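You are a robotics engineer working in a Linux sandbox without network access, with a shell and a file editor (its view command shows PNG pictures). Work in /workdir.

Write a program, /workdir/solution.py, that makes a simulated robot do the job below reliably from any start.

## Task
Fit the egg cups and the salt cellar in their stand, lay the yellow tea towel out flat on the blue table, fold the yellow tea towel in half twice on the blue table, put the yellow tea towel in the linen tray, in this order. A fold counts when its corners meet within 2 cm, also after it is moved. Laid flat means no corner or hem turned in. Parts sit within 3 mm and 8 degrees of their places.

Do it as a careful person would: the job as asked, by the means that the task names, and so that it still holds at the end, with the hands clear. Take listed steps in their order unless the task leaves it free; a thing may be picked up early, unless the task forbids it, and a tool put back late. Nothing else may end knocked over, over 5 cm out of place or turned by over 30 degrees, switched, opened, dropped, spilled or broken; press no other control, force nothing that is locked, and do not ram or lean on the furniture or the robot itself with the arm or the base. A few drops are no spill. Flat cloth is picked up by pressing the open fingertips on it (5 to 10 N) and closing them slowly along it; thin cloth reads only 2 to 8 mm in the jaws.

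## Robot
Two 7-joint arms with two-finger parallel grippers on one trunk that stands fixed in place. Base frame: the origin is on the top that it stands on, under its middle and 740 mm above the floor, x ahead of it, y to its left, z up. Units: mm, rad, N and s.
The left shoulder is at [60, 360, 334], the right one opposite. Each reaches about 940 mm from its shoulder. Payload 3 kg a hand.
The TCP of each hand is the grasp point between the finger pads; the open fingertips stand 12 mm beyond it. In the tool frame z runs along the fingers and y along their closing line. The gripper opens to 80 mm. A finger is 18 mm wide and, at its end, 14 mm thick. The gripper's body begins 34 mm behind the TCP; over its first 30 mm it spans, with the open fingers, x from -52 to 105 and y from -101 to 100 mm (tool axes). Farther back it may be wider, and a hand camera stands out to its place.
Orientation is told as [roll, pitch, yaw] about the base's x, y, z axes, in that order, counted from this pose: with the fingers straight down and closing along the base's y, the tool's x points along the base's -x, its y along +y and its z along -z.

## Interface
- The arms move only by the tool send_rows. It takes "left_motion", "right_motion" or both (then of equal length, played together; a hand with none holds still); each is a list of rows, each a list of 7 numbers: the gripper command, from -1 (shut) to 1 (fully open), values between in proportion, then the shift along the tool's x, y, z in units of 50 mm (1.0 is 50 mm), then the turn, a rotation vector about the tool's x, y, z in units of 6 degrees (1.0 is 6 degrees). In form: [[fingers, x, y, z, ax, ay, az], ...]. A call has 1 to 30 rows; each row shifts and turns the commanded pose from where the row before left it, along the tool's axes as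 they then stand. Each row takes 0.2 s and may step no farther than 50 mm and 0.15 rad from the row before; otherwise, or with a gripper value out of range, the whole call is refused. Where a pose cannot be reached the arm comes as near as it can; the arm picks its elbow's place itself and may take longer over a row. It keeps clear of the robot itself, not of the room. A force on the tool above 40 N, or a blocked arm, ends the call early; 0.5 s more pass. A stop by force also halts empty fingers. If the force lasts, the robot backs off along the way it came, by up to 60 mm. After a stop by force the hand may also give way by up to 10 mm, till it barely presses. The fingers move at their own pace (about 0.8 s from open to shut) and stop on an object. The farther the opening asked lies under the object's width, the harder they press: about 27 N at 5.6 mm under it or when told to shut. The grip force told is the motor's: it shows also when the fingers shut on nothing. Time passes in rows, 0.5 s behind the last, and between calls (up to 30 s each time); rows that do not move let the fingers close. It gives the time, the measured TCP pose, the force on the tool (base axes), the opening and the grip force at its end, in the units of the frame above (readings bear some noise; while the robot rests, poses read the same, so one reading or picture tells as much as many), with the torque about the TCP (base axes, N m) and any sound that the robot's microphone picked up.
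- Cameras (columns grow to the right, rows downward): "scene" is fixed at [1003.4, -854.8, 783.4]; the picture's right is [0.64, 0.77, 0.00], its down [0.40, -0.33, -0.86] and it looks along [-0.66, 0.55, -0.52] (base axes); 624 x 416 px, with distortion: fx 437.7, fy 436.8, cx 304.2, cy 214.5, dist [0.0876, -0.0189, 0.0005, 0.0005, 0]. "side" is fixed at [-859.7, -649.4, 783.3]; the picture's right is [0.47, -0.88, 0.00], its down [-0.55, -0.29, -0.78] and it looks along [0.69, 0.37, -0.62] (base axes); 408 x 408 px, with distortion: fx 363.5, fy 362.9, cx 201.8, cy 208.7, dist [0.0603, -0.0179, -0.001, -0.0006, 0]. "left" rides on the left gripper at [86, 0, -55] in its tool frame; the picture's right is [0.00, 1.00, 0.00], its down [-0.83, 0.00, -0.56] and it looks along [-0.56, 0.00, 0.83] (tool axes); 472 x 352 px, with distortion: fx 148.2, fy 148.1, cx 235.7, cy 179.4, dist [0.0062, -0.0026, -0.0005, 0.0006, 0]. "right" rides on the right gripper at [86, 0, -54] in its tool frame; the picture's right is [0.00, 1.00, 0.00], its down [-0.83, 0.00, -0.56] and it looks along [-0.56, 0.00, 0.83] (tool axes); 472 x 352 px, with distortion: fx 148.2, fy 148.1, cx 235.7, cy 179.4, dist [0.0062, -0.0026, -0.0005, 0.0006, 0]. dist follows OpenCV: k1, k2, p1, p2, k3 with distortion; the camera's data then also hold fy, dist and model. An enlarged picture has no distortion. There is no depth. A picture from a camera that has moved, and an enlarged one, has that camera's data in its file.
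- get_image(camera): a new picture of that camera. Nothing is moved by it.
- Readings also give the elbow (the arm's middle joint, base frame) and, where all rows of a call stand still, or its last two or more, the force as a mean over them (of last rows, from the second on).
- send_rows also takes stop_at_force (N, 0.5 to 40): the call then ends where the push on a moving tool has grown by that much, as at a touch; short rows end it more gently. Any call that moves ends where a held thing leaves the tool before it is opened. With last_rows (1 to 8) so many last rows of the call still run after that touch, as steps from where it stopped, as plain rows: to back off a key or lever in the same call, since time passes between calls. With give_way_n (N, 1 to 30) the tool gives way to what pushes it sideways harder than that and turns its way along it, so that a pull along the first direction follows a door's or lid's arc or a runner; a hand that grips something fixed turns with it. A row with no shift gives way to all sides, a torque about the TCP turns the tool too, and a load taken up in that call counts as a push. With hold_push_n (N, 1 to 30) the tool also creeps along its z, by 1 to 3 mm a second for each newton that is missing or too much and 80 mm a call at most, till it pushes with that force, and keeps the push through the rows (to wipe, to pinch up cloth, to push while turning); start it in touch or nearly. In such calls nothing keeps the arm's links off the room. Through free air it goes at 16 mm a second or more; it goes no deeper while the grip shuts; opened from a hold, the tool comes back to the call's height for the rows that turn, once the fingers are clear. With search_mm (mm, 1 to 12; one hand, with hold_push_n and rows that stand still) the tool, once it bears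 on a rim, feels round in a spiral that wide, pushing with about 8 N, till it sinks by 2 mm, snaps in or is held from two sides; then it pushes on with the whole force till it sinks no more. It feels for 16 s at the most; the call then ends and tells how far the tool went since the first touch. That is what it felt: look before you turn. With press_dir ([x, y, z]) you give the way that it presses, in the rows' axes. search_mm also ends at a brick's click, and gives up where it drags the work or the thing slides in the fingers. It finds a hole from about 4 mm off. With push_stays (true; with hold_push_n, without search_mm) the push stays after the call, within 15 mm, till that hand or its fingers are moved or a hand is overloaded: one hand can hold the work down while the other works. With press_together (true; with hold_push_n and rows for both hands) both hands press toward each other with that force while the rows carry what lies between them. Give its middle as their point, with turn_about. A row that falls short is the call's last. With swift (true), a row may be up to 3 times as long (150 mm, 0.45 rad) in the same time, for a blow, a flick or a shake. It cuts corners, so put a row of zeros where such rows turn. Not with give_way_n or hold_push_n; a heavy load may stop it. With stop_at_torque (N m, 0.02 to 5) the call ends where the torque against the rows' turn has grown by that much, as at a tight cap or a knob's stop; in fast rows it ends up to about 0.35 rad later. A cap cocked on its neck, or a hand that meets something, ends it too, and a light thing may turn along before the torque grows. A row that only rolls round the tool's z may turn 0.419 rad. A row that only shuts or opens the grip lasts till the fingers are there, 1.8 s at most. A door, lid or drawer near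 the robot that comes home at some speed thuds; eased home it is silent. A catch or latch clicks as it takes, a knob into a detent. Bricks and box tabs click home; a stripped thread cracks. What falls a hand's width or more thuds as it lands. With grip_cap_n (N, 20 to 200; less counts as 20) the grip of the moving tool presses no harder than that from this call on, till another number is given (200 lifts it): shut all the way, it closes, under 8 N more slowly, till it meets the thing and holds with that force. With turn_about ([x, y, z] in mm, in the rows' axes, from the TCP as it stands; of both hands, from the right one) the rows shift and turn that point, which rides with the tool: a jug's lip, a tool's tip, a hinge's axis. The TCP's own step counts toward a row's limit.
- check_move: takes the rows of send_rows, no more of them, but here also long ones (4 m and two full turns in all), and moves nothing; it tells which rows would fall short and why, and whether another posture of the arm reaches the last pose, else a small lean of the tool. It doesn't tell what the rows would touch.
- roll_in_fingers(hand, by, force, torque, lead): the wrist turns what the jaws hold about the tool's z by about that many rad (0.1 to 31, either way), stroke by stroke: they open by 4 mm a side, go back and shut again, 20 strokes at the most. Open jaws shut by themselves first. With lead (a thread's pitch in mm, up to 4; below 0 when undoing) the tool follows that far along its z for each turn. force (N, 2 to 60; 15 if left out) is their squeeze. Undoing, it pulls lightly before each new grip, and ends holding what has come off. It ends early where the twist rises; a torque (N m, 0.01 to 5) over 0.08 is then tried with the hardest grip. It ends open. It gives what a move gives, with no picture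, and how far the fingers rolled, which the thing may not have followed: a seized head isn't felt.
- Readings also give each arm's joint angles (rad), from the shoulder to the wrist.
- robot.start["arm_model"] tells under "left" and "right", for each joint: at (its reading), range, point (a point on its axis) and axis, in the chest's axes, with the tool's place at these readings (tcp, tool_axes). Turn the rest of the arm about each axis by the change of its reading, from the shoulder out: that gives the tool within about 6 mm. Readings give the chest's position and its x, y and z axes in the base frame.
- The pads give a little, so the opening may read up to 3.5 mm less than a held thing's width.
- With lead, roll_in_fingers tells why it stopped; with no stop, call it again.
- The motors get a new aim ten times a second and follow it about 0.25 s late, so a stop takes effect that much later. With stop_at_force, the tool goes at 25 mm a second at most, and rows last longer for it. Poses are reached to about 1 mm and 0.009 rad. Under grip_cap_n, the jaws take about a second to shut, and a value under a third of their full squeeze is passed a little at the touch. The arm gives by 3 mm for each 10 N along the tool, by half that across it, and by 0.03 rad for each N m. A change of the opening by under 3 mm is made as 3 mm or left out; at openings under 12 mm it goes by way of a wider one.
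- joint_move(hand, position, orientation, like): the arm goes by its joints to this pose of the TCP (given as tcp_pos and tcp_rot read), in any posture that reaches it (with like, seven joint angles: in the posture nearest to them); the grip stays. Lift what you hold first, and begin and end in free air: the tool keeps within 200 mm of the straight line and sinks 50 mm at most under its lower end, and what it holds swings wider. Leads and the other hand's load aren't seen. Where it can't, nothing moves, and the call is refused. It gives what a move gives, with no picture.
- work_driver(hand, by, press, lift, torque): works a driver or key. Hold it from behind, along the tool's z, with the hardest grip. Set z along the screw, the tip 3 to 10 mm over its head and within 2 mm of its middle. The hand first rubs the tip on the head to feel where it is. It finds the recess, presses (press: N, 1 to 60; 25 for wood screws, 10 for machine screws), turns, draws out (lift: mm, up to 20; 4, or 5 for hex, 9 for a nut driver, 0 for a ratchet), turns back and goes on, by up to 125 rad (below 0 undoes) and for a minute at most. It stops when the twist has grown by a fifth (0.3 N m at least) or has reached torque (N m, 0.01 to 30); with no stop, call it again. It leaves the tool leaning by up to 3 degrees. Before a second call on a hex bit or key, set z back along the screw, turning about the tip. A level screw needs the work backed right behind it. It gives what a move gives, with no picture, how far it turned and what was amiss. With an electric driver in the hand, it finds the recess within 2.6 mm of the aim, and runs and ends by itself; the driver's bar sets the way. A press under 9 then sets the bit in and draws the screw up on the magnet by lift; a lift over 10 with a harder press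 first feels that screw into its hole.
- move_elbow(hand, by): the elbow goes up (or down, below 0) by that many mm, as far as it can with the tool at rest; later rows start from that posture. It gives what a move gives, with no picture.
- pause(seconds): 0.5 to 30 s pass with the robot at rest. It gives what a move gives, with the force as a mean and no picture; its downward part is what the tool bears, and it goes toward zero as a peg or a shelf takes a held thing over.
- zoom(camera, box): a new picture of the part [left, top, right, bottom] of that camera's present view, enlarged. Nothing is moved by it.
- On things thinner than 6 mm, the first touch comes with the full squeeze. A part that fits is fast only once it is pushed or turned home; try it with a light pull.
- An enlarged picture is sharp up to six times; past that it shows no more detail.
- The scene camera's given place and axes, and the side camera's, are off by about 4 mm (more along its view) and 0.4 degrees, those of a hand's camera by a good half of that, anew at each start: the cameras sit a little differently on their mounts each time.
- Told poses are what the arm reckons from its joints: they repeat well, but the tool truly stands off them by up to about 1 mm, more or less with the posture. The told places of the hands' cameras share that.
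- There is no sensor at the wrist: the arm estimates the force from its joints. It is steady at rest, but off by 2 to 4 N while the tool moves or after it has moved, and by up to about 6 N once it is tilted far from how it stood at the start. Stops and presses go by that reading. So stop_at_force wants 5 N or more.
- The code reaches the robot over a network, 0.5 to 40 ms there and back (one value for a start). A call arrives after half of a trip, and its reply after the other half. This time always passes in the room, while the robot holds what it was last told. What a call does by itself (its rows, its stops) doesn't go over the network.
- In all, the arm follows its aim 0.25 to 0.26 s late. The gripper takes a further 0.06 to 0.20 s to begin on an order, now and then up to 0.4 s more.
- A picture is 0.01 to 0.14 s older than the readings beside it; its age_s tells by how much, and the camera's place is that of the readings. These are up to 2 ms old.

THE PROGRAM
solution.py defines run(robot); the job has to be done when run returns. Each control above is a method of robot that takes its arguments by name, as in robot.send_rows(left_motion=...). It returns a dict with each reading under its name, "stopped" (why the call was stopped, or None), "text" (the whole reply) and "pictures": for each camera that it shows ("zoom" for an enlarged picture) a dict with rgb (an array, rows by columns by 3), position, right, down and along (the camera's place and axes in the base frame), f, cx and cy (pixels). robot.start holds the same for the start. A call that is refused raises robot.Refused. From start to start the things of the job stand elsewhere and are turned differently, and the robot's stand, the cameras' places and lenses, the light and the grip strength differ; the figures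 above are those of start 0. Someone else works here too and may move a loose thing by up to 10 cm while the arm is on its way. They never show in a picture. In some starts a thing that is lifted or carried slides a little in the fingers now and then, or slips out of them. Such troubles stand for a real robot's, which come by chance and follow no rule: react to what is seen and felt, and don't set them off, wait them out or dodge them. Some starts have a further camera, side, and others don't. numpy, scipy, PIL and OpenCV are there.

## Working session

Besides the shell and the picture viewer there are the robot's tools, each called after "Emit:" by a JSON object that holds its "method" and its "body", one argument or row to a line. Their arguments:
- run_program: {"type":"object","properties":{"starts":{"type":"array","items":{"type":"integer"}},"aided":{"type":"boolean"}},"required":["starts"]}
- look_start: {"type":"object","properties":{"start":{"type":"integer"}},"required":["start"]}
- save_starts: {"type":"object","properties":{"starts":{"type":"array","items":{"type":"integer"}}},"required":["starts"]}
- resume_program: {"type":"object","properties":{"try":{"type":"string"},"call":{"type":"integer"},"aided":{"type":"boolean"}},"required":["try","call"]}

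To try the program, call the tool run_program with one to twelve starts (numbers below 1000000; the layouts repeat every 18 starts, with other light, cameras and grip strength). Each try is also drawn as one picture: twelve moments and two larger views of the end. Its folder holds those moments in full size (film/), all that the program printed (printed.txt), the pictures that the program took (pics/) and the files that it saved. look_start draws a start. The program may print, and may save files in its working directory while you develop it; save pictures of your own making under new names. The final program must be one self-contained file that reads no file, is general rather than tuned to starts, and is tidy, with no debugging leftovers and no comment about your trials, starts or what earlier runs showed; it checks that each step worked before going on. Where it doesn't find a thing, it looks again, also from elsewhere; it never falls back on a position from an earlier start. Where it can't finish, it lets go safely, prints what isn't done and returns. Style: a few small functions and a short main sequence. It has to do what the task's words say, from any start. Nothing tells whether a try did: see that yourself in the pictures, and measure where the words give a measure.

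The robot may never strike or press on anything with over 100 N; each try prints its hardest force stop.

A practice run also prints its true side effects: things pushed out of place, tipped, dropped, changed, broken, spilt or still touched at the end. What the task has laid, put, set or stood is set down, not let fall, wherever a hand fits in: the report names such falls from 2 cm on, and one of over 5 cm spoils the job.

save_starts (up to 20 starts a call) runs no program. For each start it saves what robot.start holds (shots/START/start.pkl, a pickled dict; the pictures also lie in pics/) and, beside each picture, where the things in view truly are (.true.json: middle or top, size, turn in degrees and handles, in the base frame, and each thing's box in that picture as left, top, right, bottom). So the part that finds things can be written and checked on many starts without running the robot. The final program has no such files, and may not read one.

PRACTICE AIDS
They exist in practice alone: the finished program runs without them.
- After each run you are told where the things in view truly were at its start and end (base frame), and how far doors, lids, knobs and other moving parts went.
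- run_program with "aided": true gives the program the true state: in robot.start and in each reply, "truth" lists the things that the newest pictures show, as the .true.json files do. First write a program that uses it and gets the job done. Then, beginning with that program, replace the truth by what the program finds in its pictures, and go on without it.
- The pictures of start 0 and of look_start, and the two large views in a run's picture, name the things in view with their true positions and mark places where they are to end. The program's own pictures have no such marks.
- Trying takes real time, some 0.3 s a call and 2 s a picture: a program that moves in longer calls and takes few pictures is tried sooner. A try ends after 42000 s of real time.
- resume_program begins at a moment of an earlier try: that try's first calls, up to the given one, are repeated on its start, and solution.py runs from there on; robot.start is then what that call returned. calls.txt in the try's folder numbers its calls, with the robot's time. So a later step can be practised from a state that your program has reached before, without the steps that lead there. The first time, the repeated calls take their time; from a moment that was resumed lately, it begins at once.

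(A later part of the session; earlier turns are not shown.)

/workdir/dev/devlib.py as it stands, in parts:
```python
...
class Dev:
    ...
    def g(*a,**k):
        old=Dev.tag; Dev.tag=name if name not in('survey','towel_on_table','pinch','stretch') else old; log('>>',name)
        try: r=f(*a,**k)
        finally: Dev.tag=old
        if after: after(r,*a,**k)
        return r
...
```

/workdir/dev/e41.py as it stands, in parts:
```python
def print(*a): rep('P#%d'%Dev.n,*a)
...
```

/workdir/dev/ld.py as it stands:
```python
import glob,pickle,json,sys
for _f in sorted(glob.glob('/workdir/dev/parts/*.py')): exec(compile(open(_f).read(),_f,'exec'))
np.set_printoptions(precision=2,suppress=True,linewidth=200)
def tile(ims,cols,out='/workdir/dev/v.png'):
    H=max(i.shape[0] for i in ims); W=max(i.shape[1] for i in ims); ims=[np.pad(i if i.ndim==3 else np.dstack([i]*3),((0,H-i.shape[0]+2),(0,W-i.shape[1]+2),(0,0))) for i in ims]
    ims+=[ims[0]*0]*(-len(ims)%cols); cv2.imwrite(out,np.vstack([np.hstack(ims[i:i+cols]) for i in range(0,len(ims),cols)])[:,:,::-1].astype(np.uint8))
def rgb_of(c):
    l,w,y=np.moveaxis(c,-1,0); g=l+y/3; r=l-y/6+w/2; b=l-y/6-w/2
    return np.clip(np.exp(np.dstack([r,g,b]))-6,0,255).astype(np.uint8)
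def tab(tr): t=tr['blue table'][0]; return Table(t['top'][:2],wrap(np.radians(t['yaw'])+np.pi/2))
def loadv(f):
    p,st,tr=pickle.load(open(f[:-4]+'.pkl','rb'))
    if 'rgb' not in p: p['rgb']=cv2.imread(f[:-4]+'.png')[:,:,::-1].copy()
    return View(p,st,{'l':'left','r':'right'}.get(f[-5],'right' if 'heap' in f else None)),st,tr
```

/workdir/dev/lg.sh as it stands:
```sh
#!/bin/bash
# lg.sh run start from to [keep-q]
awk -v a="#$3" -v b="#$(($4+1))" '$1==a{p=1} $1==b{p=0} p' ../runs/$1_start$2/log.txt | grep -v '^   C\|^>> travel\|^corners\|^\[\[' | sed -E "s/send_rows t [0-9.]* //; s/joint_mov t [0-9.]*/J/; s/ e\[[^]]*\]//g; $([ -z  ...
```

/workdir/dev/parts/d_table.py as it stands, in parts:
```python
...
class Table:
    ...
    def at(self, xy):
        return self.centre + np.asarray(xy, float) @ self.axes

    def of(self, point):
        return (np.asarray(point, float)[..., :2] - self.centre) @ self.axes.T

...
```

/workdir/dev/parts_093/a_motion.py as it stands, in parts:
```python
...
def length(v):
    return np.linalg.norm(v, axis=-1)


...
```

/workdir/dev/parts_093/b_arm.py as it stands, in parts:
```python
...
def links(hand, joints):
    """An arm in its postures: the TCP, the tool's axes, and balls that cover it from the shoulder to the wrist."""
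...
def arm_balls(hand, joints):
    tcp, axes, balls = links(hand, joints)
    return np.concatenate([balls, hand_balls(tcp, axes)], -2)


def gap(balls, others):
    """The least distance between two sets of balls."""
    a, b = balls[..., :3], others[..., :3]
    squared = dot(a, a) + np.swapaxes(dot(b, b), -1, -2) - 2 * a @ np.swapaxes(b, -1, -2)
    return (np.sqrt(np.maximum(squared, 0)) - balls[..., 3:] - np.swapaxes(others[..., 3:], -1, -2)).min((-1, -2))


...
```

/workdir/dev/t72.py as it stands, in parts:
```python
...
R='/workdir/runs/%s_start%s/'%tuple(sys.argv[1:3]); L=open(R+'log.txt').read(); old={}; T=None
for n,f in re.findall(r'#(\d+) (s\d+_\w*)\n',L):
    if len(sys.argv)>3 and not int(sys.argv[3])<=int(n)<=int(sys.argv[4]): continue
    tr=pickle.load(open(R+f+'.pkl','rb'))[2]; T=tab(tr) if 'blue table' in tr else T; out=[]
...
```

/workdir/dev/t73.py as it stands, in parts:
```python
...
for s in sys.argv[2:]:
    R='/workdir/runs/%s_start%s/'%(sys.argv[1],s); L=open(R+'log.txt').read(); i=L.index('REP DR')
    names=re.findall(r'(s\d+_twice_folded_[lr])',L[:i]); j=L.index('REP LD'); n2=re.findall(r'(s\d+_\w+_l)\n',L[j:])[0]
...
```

View /workdir/dev/v.png

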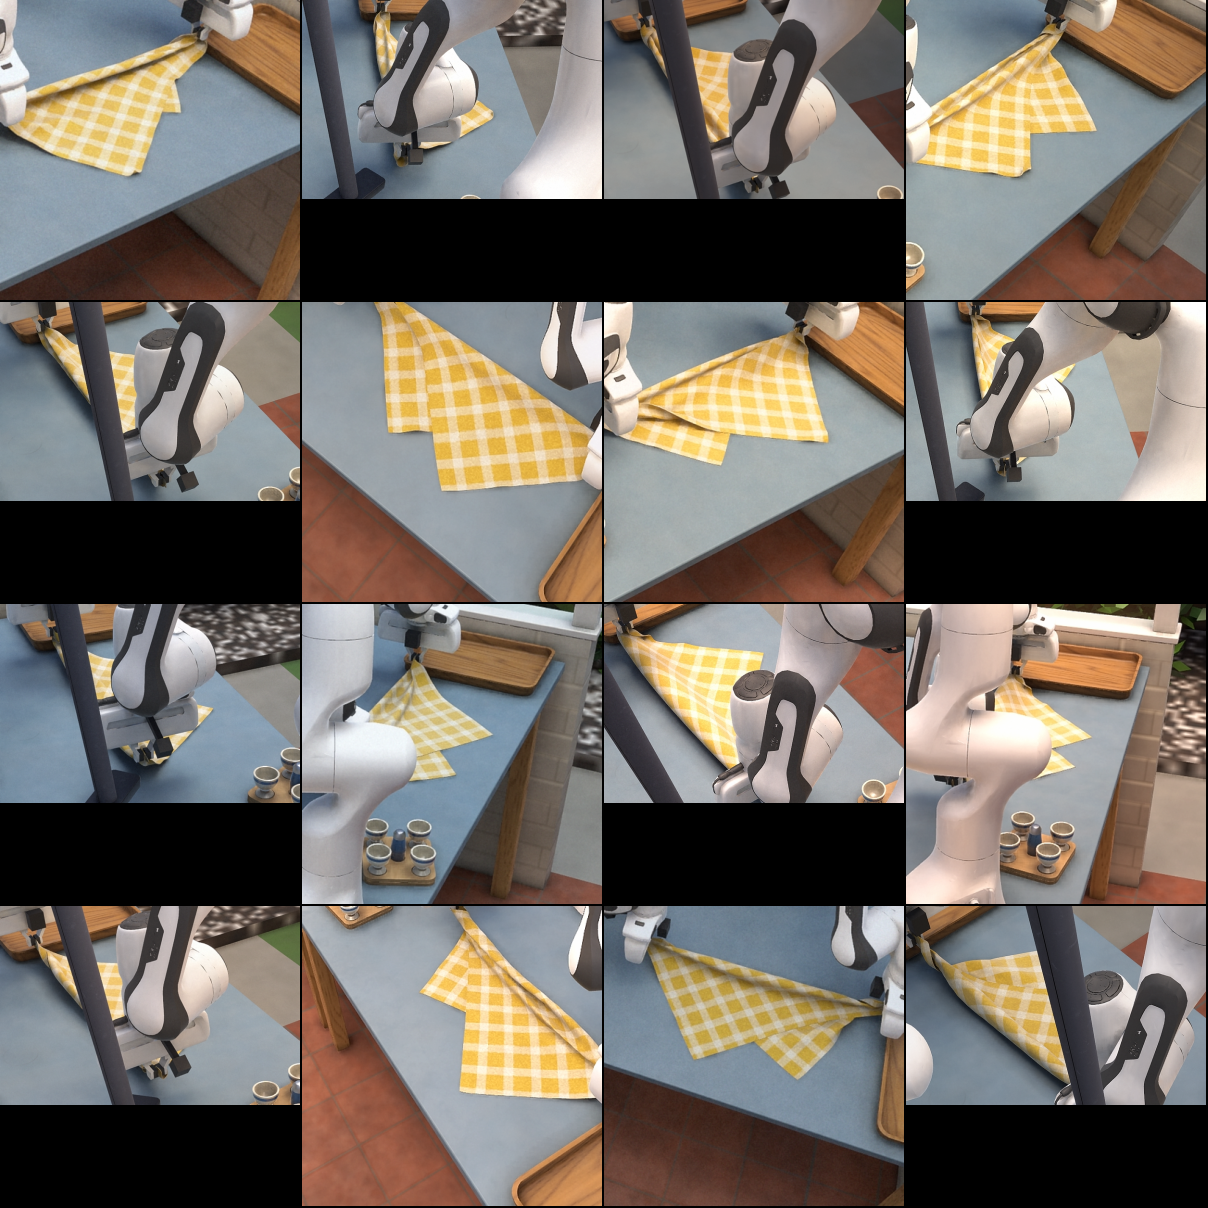

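```bash
cd /workdir/dev; sed -n 1,40p ../runs/094_start234/rep.txt | cut -c1-140 | tr '\n' ';'; echo; echo; sed -n 1,20p ../runs/094_start253/rep.txt | cut -c1-140| tr '\n' ';'; echo; echo; cat ../runs/094_start257/rep.txt | cut -c1-100| tr '\n' ';'
```

```text
survey #3 t10 True stand [2,-3] seated 0 c1 c2 c1 c1 s4;P#17 Looking again, because the stand is no longer where it was;survey #25 t59 True stand [1,1] seated 0 c1 c2 c3 c1 s1;seat #65 l p0.0 1 off 0 z34;seat #84 l p0.2 2 off 1 z34;seat #103 l p0.2 3 off 1 z34;seat #123 l p0.4 4 off 1 z34;seat #141 l p0.0 5 off 1 z43;survey #148 t234 True stand [2,-1] seated 4 cL32;lie cup [319,-322] 0.54 err [27,1,3] h-1 rise 22/90;lie cup [321,-322] 0.54 err [28,-1,1] h-4 rise 22/90;set_down #169 l p0.3;survey #176 t301 True stand [1,-1] seated 3 c2 cL40;lie cup [345,-318] 0.33 err [-26,15,-5] h-43 rise 33/90;lie cup [343,-272] 0.52 err [-26,-24,15] h72 rise 4/90;P#189 Looking again, because the fingers met something on their way to an egg cup;survey #200 t366 True stand [2,-1] seated 3 c2 cL40;lie cup [345,-301] 0.35 err [-15,26,-13] h13 rise 12/90;lie cup [342,-271] 0.50 err [-26,-24,16] h73 rise 3/90;set_down #220 l p0.4;P#220 Looking again, because the part is not in the fingers;survey #228 t428 True stand [3,-1] seated 4 c2;seat #247 l p0.0 5 off 2 z34;survey #258 t491 True stand [4,-3] seated 5;tray #272 [183,510,0];!52 N  #287 fetch_towel;pfet r3.5/35;sv#309 A0.19;e17 a86;ptip l2.6/35;e5 a95;ptip r3.0/30;span 580;e90 a66;ptip lX;e82 a60;ptip lX;e5 a88;ptip l3.5/36;span 496;

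survey #8 t23 True stand [-2,-1] seated 0 c2 c0 c0 c0 s3;set_down #25 l p0.0;seat #56 l p0.4 1 off 1 z34;seat #75 l p0.2 2 off 1 z34;set_down #96 r p1.0;seat #116 l p0.0 3 off 0 z34;seat #135 l p0.0 4 off 0 z34;seat #154 l p0.2 5 off 1 z43;survey #157 t263 True stand [1,0] seated 5;tray #172 [186,510,0];pfet r3.6/29;sv#209 A0.22;e5 a103;ptip l2.6/20;e1 a96;ptip r2.6/20;span 580;e3 a96;ptip r2.6/28;span 464;

survey #3 t10 True stand [1,-1] seated 0 c2 c1 c1 c0 s1;seat #35 l p0.2 1 off 1 z34;seat #53 l p0.4 2 off 1 z34;seat #80 l p0.4 3 off 0 z34;P#120 Looking again, because the part is not in the fingers;survey #130 t220 True stand [2,-1] seated 2 c482 s1 cL4;lie cup [239,-322] 0.95 err [-3,-3,0] h15 rise 23/20;lie cup [239,-322] 0.95 err [-3,-3,0] h15 rise 23/20;set_down #151 l p0.4;survey #158 t287 True stand [1,-1] seated 2 s2 cL1 cL18;lie cup [207,-69] 0.76 err [-2,-5,0] h9 rise 0/7;lie cup [207,-69] 0.76 err [-2,-5,2] h8 rise 0/7;set_down #180 r p1.1;survey #186 t354 True stand [1,-1] seated 2 c2 s2 cL18;lie cup [-38,-398] 0.76 err [4,-1,-4] h7 rise 11/7;lie cup [-39,-398] 0.76 err [4,-1,-3] h6 rise 10/7;set_down #228 r p0.1;survey #234 t463 True stand [2,-1] seated 2 c2 s1 cL4;lie cup [160,-158] 0.78 err [-4,-4,-1] h2 rise 9/7;lie cup [160,-158] 0.78 err [-4,-4,-1] h2 rise 9/7;set_down #259 r p1.1;survey #265 t526 True stand [3,0] seated 2 c1 c4 s2;seat #290 l p0.0 3 off 0 z34;seat #309 l p0.0 4 off 2 z34;seat #335 l p0.2 5 off 1 z43;survey #346 t650 True stand [1,-2] seated 5;tray #360 [185,509,0];pfet r7.4/35;sv#395 A0.18;e57 a118;ptip l3.2/14;e1 a97;ptip r2.6/26;span 547;sv#434 A0.58;e1 a102;ptip l2.6/33;e2 a111;ptip r2.6/24;span 580;e4 a106;ptip l2.6/13;span 449;out;F#503 z[1,-58,-72,1] off[39,20,65,19] tip[23,2,12,15] m29 ;in;F#512 z[1,1,1,1] off[43,1,4,7] tip[26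,4,2,5] m5 ;cam [4.2,-0.8] [-0.8,2.2];!56 N  #528 pinch_corners;pcor l2.9/29 r2.6/39;span 457;out;F#547 z[6,-83,-48,1] off[5,45,33,2] tip[5,5,6,1] m3 ;in;F#556 z[6,22,3,1] off[5,58,3,2] tip[4,8,5,3] m32 ;DIAG l;pcor l3.8/38;pcor r2.6/12;span 580;e1 a82;!49 N  #590 pinch_tip;P#590 Beginning again with the towel, because stopped in row 3 (right hand): the force on the tool p;P#606 Beginning again with the towel, because the tray is not to be seen;P#616 Beginning again with the towel, because the tray is not to be seen;P#626 Beginning again with the towel, because the tray is not to be seen;P#636 The job is not done: the tray is not to be seen;END #641 0.45 top 40 [156,280,372,348] [156,372,280,348,210,381] t 1158;
```

```bash
cd /workdir/dev; grep -E '^#[0-9]+ s[0-9]' ../runs/094_start234/log.txt | awk '{n=substr($1,2)+0; if(n>141&&n<260) printf "%s ", $0}'; echo; cat > t98.py <<'E'
from ld import *
import re
r,s,a,b=sys.argv[1:5]; W=int(sys.argv[5]) if len(sys.argv)>5 else 472
d='/workdir/runs/%s_start%s/'%(r,s); L=open(d+'log.txt').read(); ims=[]
for n,f in re.findall(r'#(\d+) (s\d+_\w*)\n',L):
    if int(a)<=int(n)<=int(b):
        im=cv2.imread(d+f+'.png')[:,:,::-1]; im=cv2.resize(im,None,fx=W/im.shape[1],fy=W/im.shape[1],interpolation=cv2.INTER_AREA); cv2.putText(im,n+' '+f,(2,14),0,.45,(255,0,0),1); ims.append(im)
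tile(ims,max(1,1420//W))
E
python3 t98.py 094 234 142 157
```

```text
#144 s31_survey_parts_r #146 s32_survey_parts_r #148 s33_survey_parts_r #153 s34_pick_up_fallen_l #155 s35_pick_up_fallen_l #172 s36_survey_parts_r #174 s37_survey_parts_r #176 s38_survey_parts_r #181 s39_pick_up_fallen_l #183 s40_pick_up_fallen_l #194 s41_survey_parts_r #196 s42_survey_parts_r #198 s43_survey_parts_r #200 s44_survey_parts_r #205 s45_pick_up_fallen_l #207 s46_pick_up_fallen_l #224 s47_survey_parts_r #226 s48_survey_parts_r #228 s49_survey_parts_r #232 s50_look_closely_l #240 s51_refit_stand_l #241 s52_seat_part_l #243 s53_seat_part_l #250 s54_survey_parts_l #255 s55_survey_parts_r #258 s56_survey_parts_r 
```

View /workdir/dev/v.png

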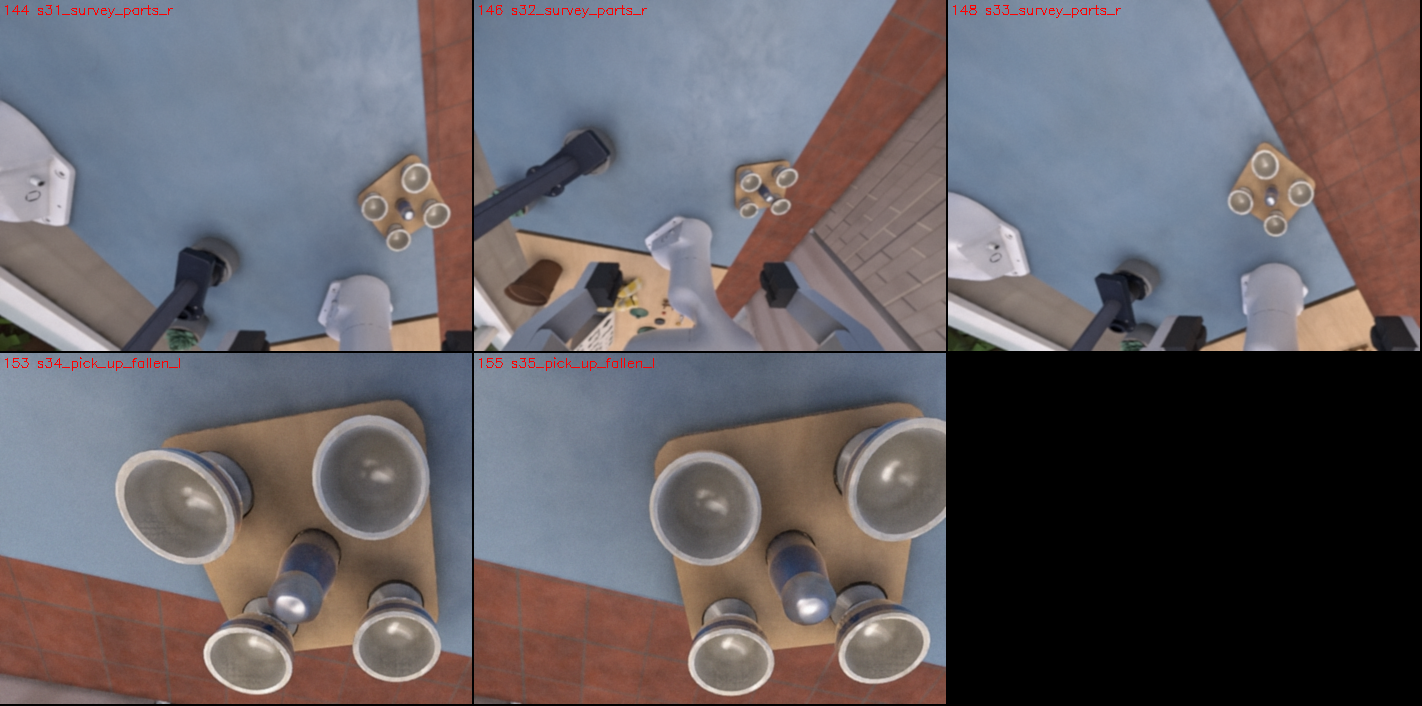

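```bash
cd /workdir/dev; ./lg.sh 094 257 80 121 "" 130 | cut -c1-130; python3 t98.py 094 257 81 165 352
```

```text
#80 l [255 -265 132 -135 -16 -16] F[-1,-1,0] w56.6/0.0 
REP seat #80 l p0.4 3 off 0 z34
>> move_part
options [('l', np.float64(0.4), np.float64(0.4), 36, 9, True), ('r', np.float64(0.4), np.float64(0.4), 27, 28, True), ('r', np.flo
#81 J l [128 380 399 -89 0.3 -0.2] F[0,0,1] w56.6/0.1 
#82 J r [61 -1110 590 -100 -27 -27] F[0,0,-1] w80.0/0.0 
#83 J r [785 -533 330 41 44 -19] F[0,0,1] w80.0/0.0 
#84 J r [40 -276 143 180 -26 0.3] F[2,-1,2] w80.0/0.2 
#85 J r [-19 -470 125 240 -11 -19] F[0,1,0] w80.0/0.1 
#86 check right hand would fall short: row 1 (row 1: the arm would meet the robot's body; short by 48 mm and 0.0 rad; no clear pos
#87 J r [-29 -440 124 227 -13 -17] F[-1,-2,-1] w80.0/0.1 
#88 J r [-19 -470 125 240 -11 -19] F[-2,0,1] w80.0/0.0 
#89 check right hand would fall short: row 1 (row 1: the arm would meet the robot's body; short by 49 mm and 0.0 rad; no clear pos
#90 J r [-22 -324 140 191 -26 -0.6] F[-2,1,2] w80.0/0.0 
#91 J r [569 -749 174 328 28 -24] F[-1,1,0] w80.0/0.1 
#92 J r [42 -858 160 -144 -29 -18] F[-1,-3,1] w80.0/0.0 
#93 J r [-47 -715 147 -177 -35 5.7] F[1,1,2] w80.0/0.0 
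#94 J r [-59 -600 138 -216 -22 20] F[0,-2,2] w80.0/0.2 
#95 J r [-46 -558 131 -236 -14 22] F[0,0,2] w80.0/0.1 
#96 J r [-77 -619 128 -241 -16 13] F[0,1,2] w80.0/0.1 
#97 J r [-55 -571 125 -248 -11 18] F[-2,0,0] w80.0/0.0 
#98 J r [-42 -550 124 -251 -9.0 20] F[-1,1,2] w80.0/0.1 
NO WAY
#99 J r [77 -740 140 -196 -14 0.1] F[-2,0,2] w80.0/0.0 
#100 J r [153 -784 150 -178 -12 -7.6] F[0,2,1] w80.0/0.1 
#101 J r [428 -404 203 -75 21 1.0] F[0,-1,0] w80.0/0.0 
#102 J r [2.1 -327 235 28 -5.1 38] F[4,1,3] w80.0/0.1 
#103 J r [-40 -431 202 55 -10 28] F[3,3,1] w80.0/0.1 
#104 J r [-40 -516 125 74 2.9 11] F[2,2,2] w80.0/0.0 
#105 check right hand would fall short: row 1 (row 1: the arm would meet the robot's body; short by 42 mm and 0.0 rad; no clear po
#106 J r [-157 -461 144 108 -17 18] F[0,1,1] w80.0/0.1 
#107 J r [-100 -583 140 229 -15 -23] F[-2,0,3] w80.0/0.1 
#108 J r [-31 -482 125 -104 -2.9 -11] F[-1,0,0] w80.0/0.1 
#109 check right hand would fall short: row 1 (row 1: the arm would meet the robot's body; short by 38 mm and 0.0 rad; no clear po
#110 J r [20 -426 132 208 -8.7 -8.3] F[-1,-1,2] w80.0/0.0 
#111 J r [674 -534 337 34 40 -30] F[-2,0,0] w80.0/0.0 
#112 J r [-30 -849 459 -119 0.3 -0.0] F[0,-1,1] w80.0/0.0 
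#113 J l [185 -242 161 -239 37 2.2] F[3,0,2] w56.6/0.0 
#114 J l [-36 -451 125 -270 -0.1 -34] F[-1,-3,0] w56.6/0.0 
>> take_part
>> look_closely
#116 s16_look_closely_l
close [-1.8,-2.0] [1.7,1.1]
#117 l [-34 -471 81 -269 0.2 -34] F[-2,-2,0] w65.6/0.0 
#118 l [-34 -496 44 -269 0.1 -34] F[0,-1,1] w65.6/0.1 
#119 l [-34 -496 44 -269 0.1 -34] F[0,-1,1] w43.5/38 
#120 l [-36 -450 124 -270 -0.0 -34] F[-2,-2,-1] w33.3/0.0 stopped in row 5 (left hand): the held thing left the tool; the commande
REP P#120 Looking again, because the part is not in the fingers
>> survey_parts
#121 J l [-36 -450 124 -270 -0.0 -34] F[0,-1,0] w0.0/28 stopped (left hand): the held thing left the tool; the commanded pose is n
```

View /workdir/dev/v.png

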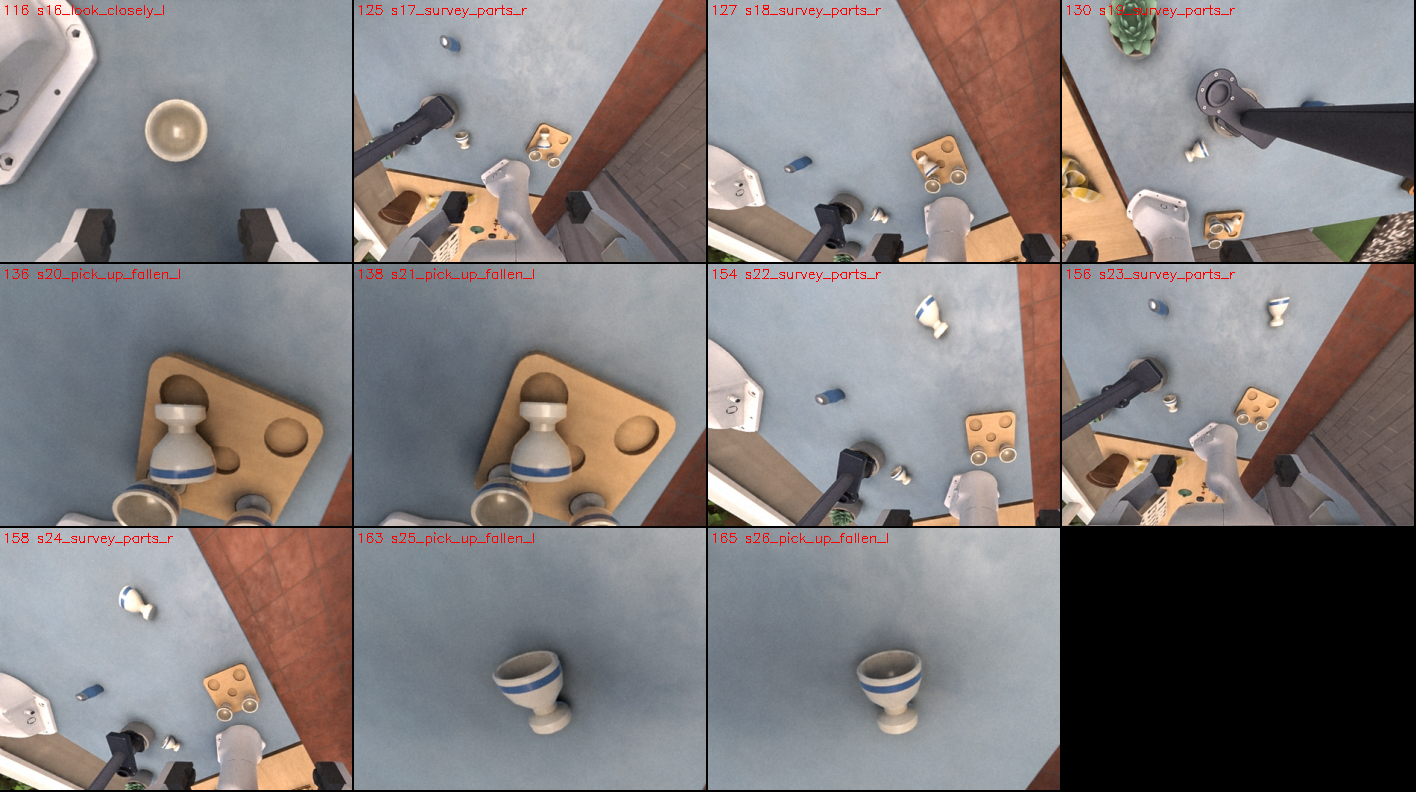

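```bash
cd /workdir/dev; cat > t99.py <<'E'
from ld import *
import re
d='/workdir/runs/094_start257/'; L=open(d+'log.txt').read()
v,st,tr=loadv(d+'s15_seat_part_l.png') if glob.glob(d+'s15_seat_part_l.png') else loadv(glob.glob(d+'s15*.png')[0]); T=tab(tr)
print([ (T.of(t['centre']).round(),t['centre'][2],t.get('tilt')) for t in tr['banded egg cup']])
v,st,tr2=loadv(d+'s16_look_closely_l.png');print([ (T.of(t['centre']).round(),t['centre'][2],t.get('tilt')) for t in tr2['banded egg cup']])
cup=np.array([[*T.at((235,-288)),38,24]])
q={}
for l in L.split('\n'):
    m=re.match(r'#(\d+) (\w+) t [\d.]+ ([lr]) .* q(\[[^]]*\])',l)
    if m:
        n,k,h,j=m.groups(); j=np.array(eval(j)); h={'l':'left','r':'right'}[h]
        if 78<int(n)<126 and h in q:
            J=np.linspace(q[h],j,60); B=arm_balls(h,J); g=gap(B,cup); tcp=links(h,J)[0]
            if g.min()<90: print(n,k,h,int(g.min()),T.of(tcp[g.argmin()]).round(),int(tcp[g.argmin(),2]),'minz',int(tcp[:,2].min()),l[-60:])
        q[h]=j
E
python3 t99.py; ./lg.sh 094 257 70 80 "" 130; grep -n "sound\|heard" ../runs/094_start257/log.txt | sed -E 's/ q\[.*e\[[^]]*\]//' | cut -c1-200 | head
```

```text
[(array([ -32., -490.]), 26.0, 0), (array([ 305., -370.]), 34.0, 0), (array([ 226., -359.]), 34.0, 0), (array([ 237., -279.]), 52.0, 0)]
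[(array([ -32., -490.]), 26.0, 0), (array([ 305., -373.]), 34.0, 0), (array([ 226., -362.]), 34.0, 0), (array([ 243., -309.]), 32.0, 70)]
79 send_rows left 2 [ 237. -281.] 54 minz 54 6/0.1 q[1.06,0.72,0.12,1.76,0.38,0.87,-2.26] e[184,120,517] 
80 send_rows left 2 [ 237. -281.] 54 minz 54 6/0.0 q[1.03,0.61,0.09,1.72,0.36,1.03,-2.25] e[181,143,546] 
81 joint_mov left 69 [ 259. -255.] 130 minz 130 /0.1 q[0.09,0.13,-0.02,1.73,0.01,1.28,-2.29] e[182,351,637] 
84 joint_mov right 89 [  90. -212.] 144 minz 143 0.2 q[-0.1,0.12,0.83,2.77,-2.23,-0.48,0.66] e[158,-308,641] 
91 joint_mov right 82 [ 150. -152.] 152 minz 139 .1 q[-0.46,0.09,-0.7,2.88,0.36,-0.46,-0.18] e[117,-448,643] 
123 joint_mov left 82 [ 233. -256.] 165 minz 135 0/28.9 q[0.08,0.13,-0.0,1.73,0.0,1.28,-2.28] e[182,351,637] 
#70 J l [243 -215 176 -128 -1.7 -19] F[0,-2,-1] w44.8/39 
#71 J l [230 -288 132 -135 -16 -16] F[0,-1,-1] w44.8/39 
>> seat_part
>> refit_stand
#73 s13_refit_stand_l
refit [-3.0,0.6] 0.1
>> round_edge
edge 17 [0.5,0.2] true [2.7,-0.8]
#74 s14_seat_part_l
>> round_edge
edge 16 [-2.3,0.3] true [4.1,-0.5]
#75 l [231 -289 70 -134 -16 -16] F[0,0,0] w44.8/38 
#76 s15_seat_part_l
>> round_edge
edge 17 [0.1,-0.2] true [2.5,-0.6]
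#77 l [232 -289 63 -134 -16 -16] F[0,-1,0] w44.8/39 
#78 l [231 -289 53 -135 -16 -16] F[0,0,2] w44.5/38 
#79 l [231 -289 52 -135 -16 -16] F[1,0,1] w56.6/0.1 
#80 l [255 -265 132 -135 -16 -16] F[-1,-1,0] w56.6/0.0 
REP seat #80 l p0.4 3 off 0 z34
>> move_part
options [('l', np.float64(0.4), np.float64(0.4), 36, 9, True), ('r', np.float64(0.4), np.float64(0.4), 27, 28, True), ('r', np.flo
```

```bash
cd /workdir/dev; cat > t100.py <<'E'
from ld import *
import re
rows=[]
for d in sorted(glob.glob('/workdir/runs/09[34]_start*/')+glob.glob('/workdir/runs/088_start*/')):
    try: L=open(d+'log.txt').read()
    except: continue
    q={}; t0=0
    for l in L.split('\n'):
        m=re.match(r'#(\d+) (\w+) t ([\d.]+) ',l)
        if not m: continue
        n,k,t=m.groups(); t=float(t)
        for h,j in re.findall(r' ([lr]) \[[^]]*\] F\S* w\S* q(\[[^]]*\])',l):
            j=np.array(eval(j))
            if k=='joint_mov' and h in q: rows.append((d[14:],int(n),h,t-t0,abs(j-q[h]).max(),length(j-q[h]),q[h],j))
            q[h]=j
        t0=t
for r in rows:
    if '094_start257' in r[0] and 80<r[1]<115: print(r[1],r[2],'%.1f max %.2f len %.2f'%r[3:6],r[7])
pickle.dump(rows,open('jm.pkl','wb'))
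E
python3 t100.py
```

```text
81 l 4.6 max 0.94 len 1.15 [ 0.09  0.13 -0.02  1.73  0.01  1.28 -2.29]
82 r 2.4 max 0.46 len 0.88 [-2.33 -0.16 -0.12  1.8  -0.5   1.    0.25]
83 r 3.3 max 1.01 len 1.72 [-1.32 -0.01  0.46  2.28 -1.37  0.25  0.45]
84 r 3.4 max 1.22 len 1.79 [-0.1   0.12  0.83  2.77 -2.23 -0.48  0.66]
85 r 1.5 max 0.48 len 0.62 [ 0.38  0.13  1.09  2.86 -2.5  -0.44  0.6 ]
87 r 2.0 max 0.68 len 0.91 [ 0.97  0.08  0.41  2.84 -2.35 -0.47  0.58]
88 r 1.7 max 0.55 len 0.79 [ 1.52  0.05 -0.1   2.9  -2.29 -0.51  0.34]
90 r 1.7 max 0.48 len 0.59 [ 1.24  0.01 -0.28  2.94 -1.81 -0.48  0.26]
91 r 8.0 max 2.17 len 2.82 [-0.46  0.09 -0.7   2.88  0.36 -0.46 -0.18]
92 r 2.2 max 1.09 len 1.43 [-1.34  0.12 -0.89  2.86  1.45 -0.46 -0.4 ]
93 r 1.5 max 0.39 len 0.49 [-1.61  0.21 -0.9   2.88  1.84 -0.47 -0.49]
94 r 1.3 max 0.36 len 0.49 [-1.92  0.18 -0.98  2.86  2.2  -0.46 -0.57]
95 r 1.0 max 0.18 len 0.24 [-2.08  0.17 -1.    2.85  2.38 -0.45 -0.59]
96 r 1.0 max 0.14 len 0.22 [-2.1   0.19 -1.    2.71  2.52 -0.38 -0.65]
97 r 0.9 max 0.08 len 0.11 [-2.18  0.17 -1.02  2.77  2.55 -0.41 -0.65]
98 r 0.8 max 0.03 len 0.05 [-2.21  0.16 -1.04  2.8   2.56 -0.43 -0.65]
99 r 3.0 max 0.71 len 0.77 [-1.5  -0.05 -0.87  2.79  2.45 -0.48 -0.66]
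100 r 1.8 max 0.16 len 0.22 [-1.34 -0.08 -0.73  2.76  2.43 -0.47 -0.67]
101 r 3.5 max 1.31 len 1.57 [-0.03 -0.33  0.06  2.82  2.55 -0.44 -0.5 ]
102 r 2.7 max 1.24 len 1.53 [ 1.21 -0.59  0.9   2.88  2.71 -0.4  -0.39]
103 r 1.4 max 0.36 len 0.42 [ 1.57 -0.43  0.95  2.85  2.76 -0.47 -0.51]
104 r 1.5 max 0.54 len 0.59 [ 1.65  0.11  1.03  2.73  2.59 -0.53 -0.48]
106 r 2.1 max 0.83 len 0.85 [ 1.64  0.1   1.01  2.77  1.76 -0.48 -0.31]
107 r 5.5 max 3.54 len 3.68 [ 1.32  0.03  0.62  2.93 -1.78 -0.47  0.55]
108 r 1.9 max 0.92 len 1.00 [ 1.28  0.01  0.55  2.78 -2.7  -0.44  0.9 ]
110 r 4.8 max 0.60 len 0.70 [ 0.68 -0.16  0.65  2.94 -2.44 -0.47  0.95]
111 r 4.1 max 1.59 len 2.31 [-0.91 -0.35  0.14  2.6  -1.3   0.48  0.51]
112 r 3.3 max 1.63 len 2.32 [-2.54 -0.56 -0.31  2.26 -0.16  1.42  0.1 ]
113 l 3.3 max 1.70 len 2.18 [ 0.73  0.27  0.43  2.31 -1.69  0.34 -2.27]
114 l 1.5 max 0.63 len 0.81 [ 1.03  0.52  0.44  2.2  -1.95 -0.29 -2.11]
```

```bash
cd /workdir/runs; for d in 08[5-9]_* 09[0-4]_*; do n=$(grep -c " check .*short" $d/log.txt 2>/dev/null); w=$(grep -c "NO WAY" $d/log.txt 2>/dev/null); s=${d#*start}; [ "$n$w" != "00" ] && echo -n "$d(L$((s%18))) chk=$n noway=$w; "; done; echo; grep -h -B1 " check .*short" 08[5-9]_*/log.txt 09[0-4]_*/log.txt | grep -v '^--' | sed -E 's/joint_mov t [0-9.]*//; s/ F\[.* q\[/ q[/; s/ e\[.*//; s/hand would fall short: //' | cut -c1-150 | paste - - | cut -c1-230
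```

```text
086_start202(L4) chk= noway=; 086_start204(L6) chk= noway=; 086_start205(L7) chk= noway=; 086_start206(L8) chk= noway=; 086_start207(L9) chk= noway=; 086_start209(L11) chk= noway=; 086_start210(L12) chk= noway=; 086_start212(L14) chk= noway=; 086_start213(L15) chk= noway=; 086_start217(L1) chk= noway=; 086_start219(L3) chk= noway=; 086_start221(L5) chk= noway=; 087_start207(L9) chk=1 noway=0; 087_start217(L1) chk=4 noway=0; 087_start221(L5) chk=3 noway=0; 088_start212(L14) chk=3 noway=0; 088_start215(L17) chk=0 noway=3; 088_start235(L1) chk=3 noway=1; 093_start239(L5) chk=12 noway=1; 093_start247(L13) chk=1 noway=0; 094_start247(L13) chk=1 noway=0; 094_start257(L5) chk=8 noway=2; 
#43  l [60.7 -495.6 125.2 -75.4 -2.6 11.0] q[0.73,0.8,1.09,1.99,-0.86,1.15,0.18]	#44 check left row 1 (row 1: the arm would meet the robot's body; short by 72.0 mm and 0.0 rad; no clear posture reaches the last pose from here; it 
#165  l [217.6 -373.3 150.0 89.5 -0.2 -11.4] q[1.53,0.34,-0.19,2.15,0.43,0.59,1.78]	#166 check left row 1 (row 1: the arm would meet the robot's body; short by 9.0 mm and 0.0 rad; no clear posture reaches the last pose from here; 
#168  l [217.1 -373.7 149.9 -180.0 11.5 0.0] q[1.86,0.36,-0.48,2.22,0.1,0.44,-2.58]	#169 check left row 1 (row 1: the arm would meet the robot's body; short by 49.0 mm and 0.0 rad; no clear posture reaches the last pose from here;
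#171  l [217.5 -374.2 150.7 -180.3 11.5 -0.4] q[0.62,0.44,0.75,2.17,-0.75,0.58,-2.01]	#172 check left row 1 (row 1: the arm would meet the robot's body; short by 50.0 mm and 0.0 rad; no clear posture reaches the last pose from her
#196  l [218.8 -371.8 150.3 -0.6 11.6 -0.1] q[1.17,0.33,0.19,2.21,-0.37,0.47,0.87]	#197 check left row 1 (row 1: the arm would meet the robot's body; short by 49.0 mm and 0.0 rad; no clear posture reaches the last pose from here; 
#59  l [30.5 -376.5 124.4 -149.9 -19.8 -11.6] q[1.6,0.32,-0.09,2.21,0.57,0.82,-2.33]	#60 check left row 1 (row 1: the arm would meet the robot's body; short by 81.0 mm and 0.0 rad; another posture of the arm reaches the last pose)
#62  l [31.3 -376.2 124.6 -149.9 -19.7 -11.5] q[0.72,0.45,0.79,2.24,0.09,0.72,-1.99]	#63 check left row 1 (row 1: the arm would meet the robot's body; short by 81.0 mm and 0.0 rad; another posture of the arm reaches the last pose)
#65  l [31.2 -376.7 124.6 -150.1 -19.9 -11.4] q[0.32,0.83,1.18,2.21,-0.54,0.81,-1.56]	#66 check left row 1 (row 1: the arm would meet the robot's body; short by 81.0 mm and 0.0 rad; another posture of the arm reaches the last pose
#119  l [211.3 -377.6 150.0 89.9 -0.0 -11.3] q[1.57,0.34,-0.22,2.16,0.44,0.58,1.79]	#120 check left row 1 (row 1: the arm would meet the robot's body; short by 15.0 mm and 0.0 rad; no clear posture reaches the last pose from here;
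#122  l [211.3 -377.8 150.1 -179.8 11.5 0.0] q[1.2,0.33,0.17,2.2,-0.36,0.47,-2.25]	#123 check left row 1 (row 1: the arm would meet the robot's body; short by 50.0 mm and 0.0 rad; no clear posture reaches the last pose from here; 
#125  l [211.3 -377.1 150.3 -255.1 3.1 -11.0] q[0.24,0.71,1.11,2.15,-0.83,0.66,-3.36]	#126 check left row 1 (row 1: the arm would meet the robot's body; short by 15.0 mm and 0.0 rad; no clear posture reaches the last pose from her
#295  l [234.3 -377.1 150.2 -270.0 -0.2 -11.4] q[1.54,0.38,-0.21,2.09,0.44,0.62,1.78]	#296 check left row 1 (row 1: the arm would meet the robot's body; short by 16.0 mm and 0.0 rad; no clear posture reaches the last pose from her
#298  l [235.3 -376.8 150.1 15.3 -11.3 -2.8] q[0.68,0.58,0.69,1.9,-0.27,0.95,0.97]	#299 check left row 1 (row 1: the arm would meet the robot's body; short by 49.0 mm and 0.0 rad; no clear posture reaches the last pose from here; 
#302  l [234.5 -376.7 150.1 -254.5 2.9 -11.3] q[0.23,0.79,1.13,2.08,-0.88,0.72,-3.36]	#303 check left row 1 (row 1: the arm would meet the robot's body; short by 16.0 mm and 0.0 rad; no clear posture reaches the last pose from her
#54  l [22.9 -384.7 124.7 -150.0 -19.8 -11.3] q[1.63,0.32,-0.11,2.22,0.58,0.82,-2.32]	#55 check left row 1 (row 1: the arm would meet the robot's body; short by 78.0 mm and 0.0 rad; another posture of the arm reaches the last pose
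#57  l [24.4 -384.1 125.0 -149.9 -20.0 -11.6] q[0.72,0.45,0.8,2.25,0.1,0.72,-1.99]	#58 check left row 1 (row 1: the arm would meet the robot's body; short by 77.0 mm and 0.0 rad; another posture of the arm reaches the last pose)
#61  l [23.2 -384.2 125.2 -150.0 -19.7 -11.3] q[0.33,0.81,1.18,2.23,-0.53,0.8,-1.55]	#62 check left row 1 (row 1: the arm would meet the robot's body; short by 78.0 mm and 0.0 rad; another posture of the arm reaches the last pose)
#86  r [-25.5 -463.1 124.9 240.3 -11.5 -19.6] q[0.46,0.12,1.02,2.86,-2.47,-0.44,0.58]	#87 check right row 1 (row 1: the arm would meet the robot's body; short by 48.0 mm and 0.0 rad; no clear posture reaches the last pose from her
#89  r [-25.6 -462.2 125.2 239.8 -11.3 -19.7] q[1.67,0.06,-0.22,2.89,-2.29,-0.51,0.38]	#90 check right row 1 (row 1: the arm would meet the robot's body; short by 49.0 mm and 0.0 rad; no clear posture reaches the last pose from he
#91  r [-25.4 -462.0 124.9 239.8 -11.3 -19.7] q[1.02,0.07,0.44,2.88,-2.35,-0.48,0.45]	#92 check right row 1 (row 1: the arm would meet the robot's body; short by 49.0 mm and 0.0 rad; no clear posture reaches the last pose from her
#95  r [-46.5 -507.7 124.9 74.9 2.8 11.3] q[1.83,0.1,0.83,2.72,2.63,-0.52,-0.53]	#96 check right row 1 (row 1: the arm would meet the robot's body; short by 42.0 mm and 0.0 rad; no clear posture reaches the last pose from here; it
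#99  r [-38.0 -474.8 124.9 -105.2 -3.0 -11.2] q[1.57,0.02,0.27,2.77,-2.68,-0.45,0.9]	#100 check right row 1 (row 1: the arm would meet the robot's body; short by 36.0 mm and 0.0 rad; no clear posture reaches the last pose from her
#105  l [-18.4 -448.9 124.8 60.2 -17.2 -29.8] q[1.67,0.31,0.0,2.28,1.11,0.63,0.97]	#106 check left row 1 (row 1: the arm would meet the robot's body; short by 57.0 mm and 0.0 rad; no clear posture reaches the last pose from here; 
#108  l [-17.8 -449.3 124.5 60.2 -17.0 -29.7] q[0.96,0.4,0.72,2.32,0.79,0.44,1.17]	#109 check left row 1 (row 1: the arm would meet the robot's body; short by 57.0 mm and 0.0 rad; no clear posture reaches the last pose from here; 
#165  l [267.2 -325.3 150.1 -15.1 11.1 -3.1] q[1.37,0.53,-0.09,1.87,-0.0,0.54,0.25]	#166 check left row 1 (row 1: the arm would meet the robot's body; short by 43.0 mm and 0.0 rad; no clear posture reaches the last pose from here;
#168  l [268.0 -325.3 150.1 -14.7 10.9 -2.9] q[0.67,0.67,0.68,1.82,-0.72,0.69,0.7]	#169 check left row 1 (row 1: the arm would meet the robot's body; short by 43.0 mm and 0.0 rad; no clear posture reaches the last pose from here; 
#43  r [24.1 -309.7 124.9 -74.9 -2.7 11.2] q[0.46,0.04,-1.04,2.79,-2.77,-0.51,-2.75]	#44 check right row 1 (row 1: the arm would meet the robot's body; short by 6.0 mm and 0.0 rad; no clear posture reaches the last pose from here;
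#43  r [24.5 -308.9 124.7 -74.7 -3.0 11.0] q[0.44,0.04,-1.01,2.79,-2.79,-0.51,-2.73]	#44 check right row 1 (row 1: the arm would meet the robot's body; short by 5.0 mm and 0.0 rad; no clear posture reaches the last pose from here;
#56  l [29.9 -392.2 124.2 -149.8 -19.7 -11.1] q[1.25,0.33,0.27,2.22,0.41,0.77,-2.22]	#57 check left row 1 (row 1: the arm would meet the robot's body; short by 82.0 mm and 0.0 rad; another posture of the arm reaches the last pose)
#59  l [30.8 -392.2 125.1 -149.9 -19.8 -11.6] q[0.51,0.58,0.99,2.24,-0.16,0.73,-1.81]	#60 check left row 1 (row 1: the arm would meet the robot's body; short by 83.0 mm and 0.0 rad; another posture of the arm reaches the last pose
#85  r [-19.8 -470.9 125.1 240.2 -11.5 -19.6] q[0.38,0.13,1.09,2.86,-2.5,-0.44,0.6]	#86 check right row 1 (row 1: the arm would meet the robot's body; short by 48.0 mm and 0.0 rad; no clear posture reaches the last pose from here;
#88  r [-19.6 -470.1 125.3 240.3 -11.7 -19.9] q[1.52,0.05,-0.1,2.9,-2.29,-0.51,0.34]	#89 check right row 1 (row 1: the arm would meet the robot's body; short by 49.0 mm and 0.0 rad; no clear posture reaches the last pose from here
#104  r [-40.3 -516.2 125.5 74.9 2.9 11.3] q[1.65,0.11,1.03,2.73,2.59,-0.53,-0.48]	#105 check right row 1 (row 1: the arm would meet the robot's body; short by 42.0 mm and 0.0 rad; no clear posture reaches the last pose from here;
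#108  r [-31.4 -482.5 125.2 -104.9 -2.9 -11.0] q[1.28,0.01,0.55,2.78,-2.7,-0.44,0.9]	#109 check right row 1 (row 1: the arm would meet the robot's body; short by 38.0 mm and 0.0 rad; no clear posture reaches the last pose from her
#320  l [269.5 -335.1 149.9 -14.9 11.2 -2.8] q[1.38,0.54,-0.09,1.87,-0.01,0.55,0.26]	#321 check left row 1 (row 1: the arm would meet the robot's body; short by 37.0 mm and 0.0 rad; no clear posture reaches the last pose from here
#323  l [269.7 -335.8 150.2 -15.0 11.2 -2.9] q[0.67,0.67,0.68,1.82,-0.73,0.68,0.7]	#324 check left row 1 (row 1: the arm would meet the robot's body; short by 41.0 mm and 0.0 rad; no clear posture reaches the last pose from here; 
```

```bash
cd /workdir/dev; ./lg.sh 094 257 578 608 "" 150; python3 t98.py 094 257 580 607 352
```

```text
#578 l [189 334 369 -90 0.3 0.2] F[2,-1,-2] w3.8/38 r [191 -133 369 89 0.0 0.0] F[0,2,1] w2.6/12 
>> stretch
#579 l [190 339 368 -90 0.3 0.3] F[0,-1,-2] w3.8/39 r [191 -138 369 89 0.1 -0.0] F[0,1,-1] w2.6/12 
#580 l [189 390 368 -90 0.3 0.3] F[-1,-2,-2] w3.8/38 r [191 -188 369 90 -0.3 -11] F[0,1,2] w2.6/12 
REP span 580
#581 l [65 375 58 -90 0.1 0.4] F[4,0,-1] w3.8/38 r [65 -193 59 89 -0.1 -0.1] F[0,1,0] w2.6/13 
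>> lay_out_by_flap
#582 r [65 -193 43 89 -0.2 -0.1] F[0,0,1] w2.6/12 
#583 r [65 -193 43 89 -0.2 -0.1] F[0,1,1] w39.7/0.1 
#584 r [65 -192 129 89 -0.2 0.1] F[-1,0,-2] w39.7/0.0 
>> survey
#585 r [191 -113 298 89 -0.2 -0.1] F[-3,0,-1] w39.7/0.1 
#586 s86_lay_out_by_flap_r
>> pinch_tip
tip [360,-286]
REP e1 a82
#587 r [351 -264 128 153 -20 9.6] F[-1,1,1] w49.6/0.0 
>> pinch
#588 r [351 -263 98 153 -18 8.8] F[0,2,2] w49.6/0.0 
#589 move_elbo t 1097 r [351 -263 98 153 -18 8.8] F[0,2,3] w49.6/0.0 
#590 r [359 -260 69 153 -18 8.8] F[2,-2,12] w49.3/0.0 stopped in row 3 (right hand): the force on the tool passed its limit at 49 N (the reading
REP !49 N  #590 pinch_tip
REP P#590 Beginning again with the towel, because stopped in row 3 (right hand): the force on the tool passed its limit at 49 N (the readings are from
>> drop_towel
#591 r [358 -261 69 153 -18 9.1] F[1,-1,6] w40.3/0.1 
#592 r [358 -262 159 153 -18 9.6] F[1,2,-1] w40.3/0.0 
#593 J r [-29 -849 460 239 0.0 -0.2] F[0,-1,0] w40.3/0.1 
#594 l [64 373 297 -90 1.0 -0.2] F[1,0,-3] w3.8/38 
#595 l [200 98 327 -90 0.2 -4.2] F[1,0,-2] w3.8/38 
#596 l [89 100 117 -90 0.2 -4.3] F[1,-2,-2] w3.8/38 
#597 l [90 101 42 -90 -0.1 1.2] F[0,-2,3] w3.8/39 
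#598 l [89 101 41 -90 -0.1 0.5] F[1,-1,2] w40.0/0.1 
#599 l [89 100 127 -90 0.0 0.5] F[2,0,0] w40.0/0.0 
#600 l [89 100 127 -90 -0.1 0.5] F[2,0,0] w40.0/0.1 
>> empty_tray
>> see_tray
#601 J l [178 510 350 -90 0.1 0.1] F[1,-2,0] w40.0/0.1 
#602 s87_see_tray_l
#603 J l [150 379 350 -90 0.1 -0.0] F[0,-1,2] w40.0/0.1 
#604 s88_see_tray_l
#605 J l [150 149 349 -90 0.2 0.2] F[1,-2,2] w40.0/0.0 
#606 s89_see_tray_l
REP P#606 Beginning again with the towel, because the tray is not to be seen
>> drop_towel
#607 l [150 149 349 -90 0.1 0.1] F[1,-2,2] w40.0/0.0 
#608 l [150 149 349 -90 0.1 0.1] F[1,-2,2] w40.0/0.1 
```

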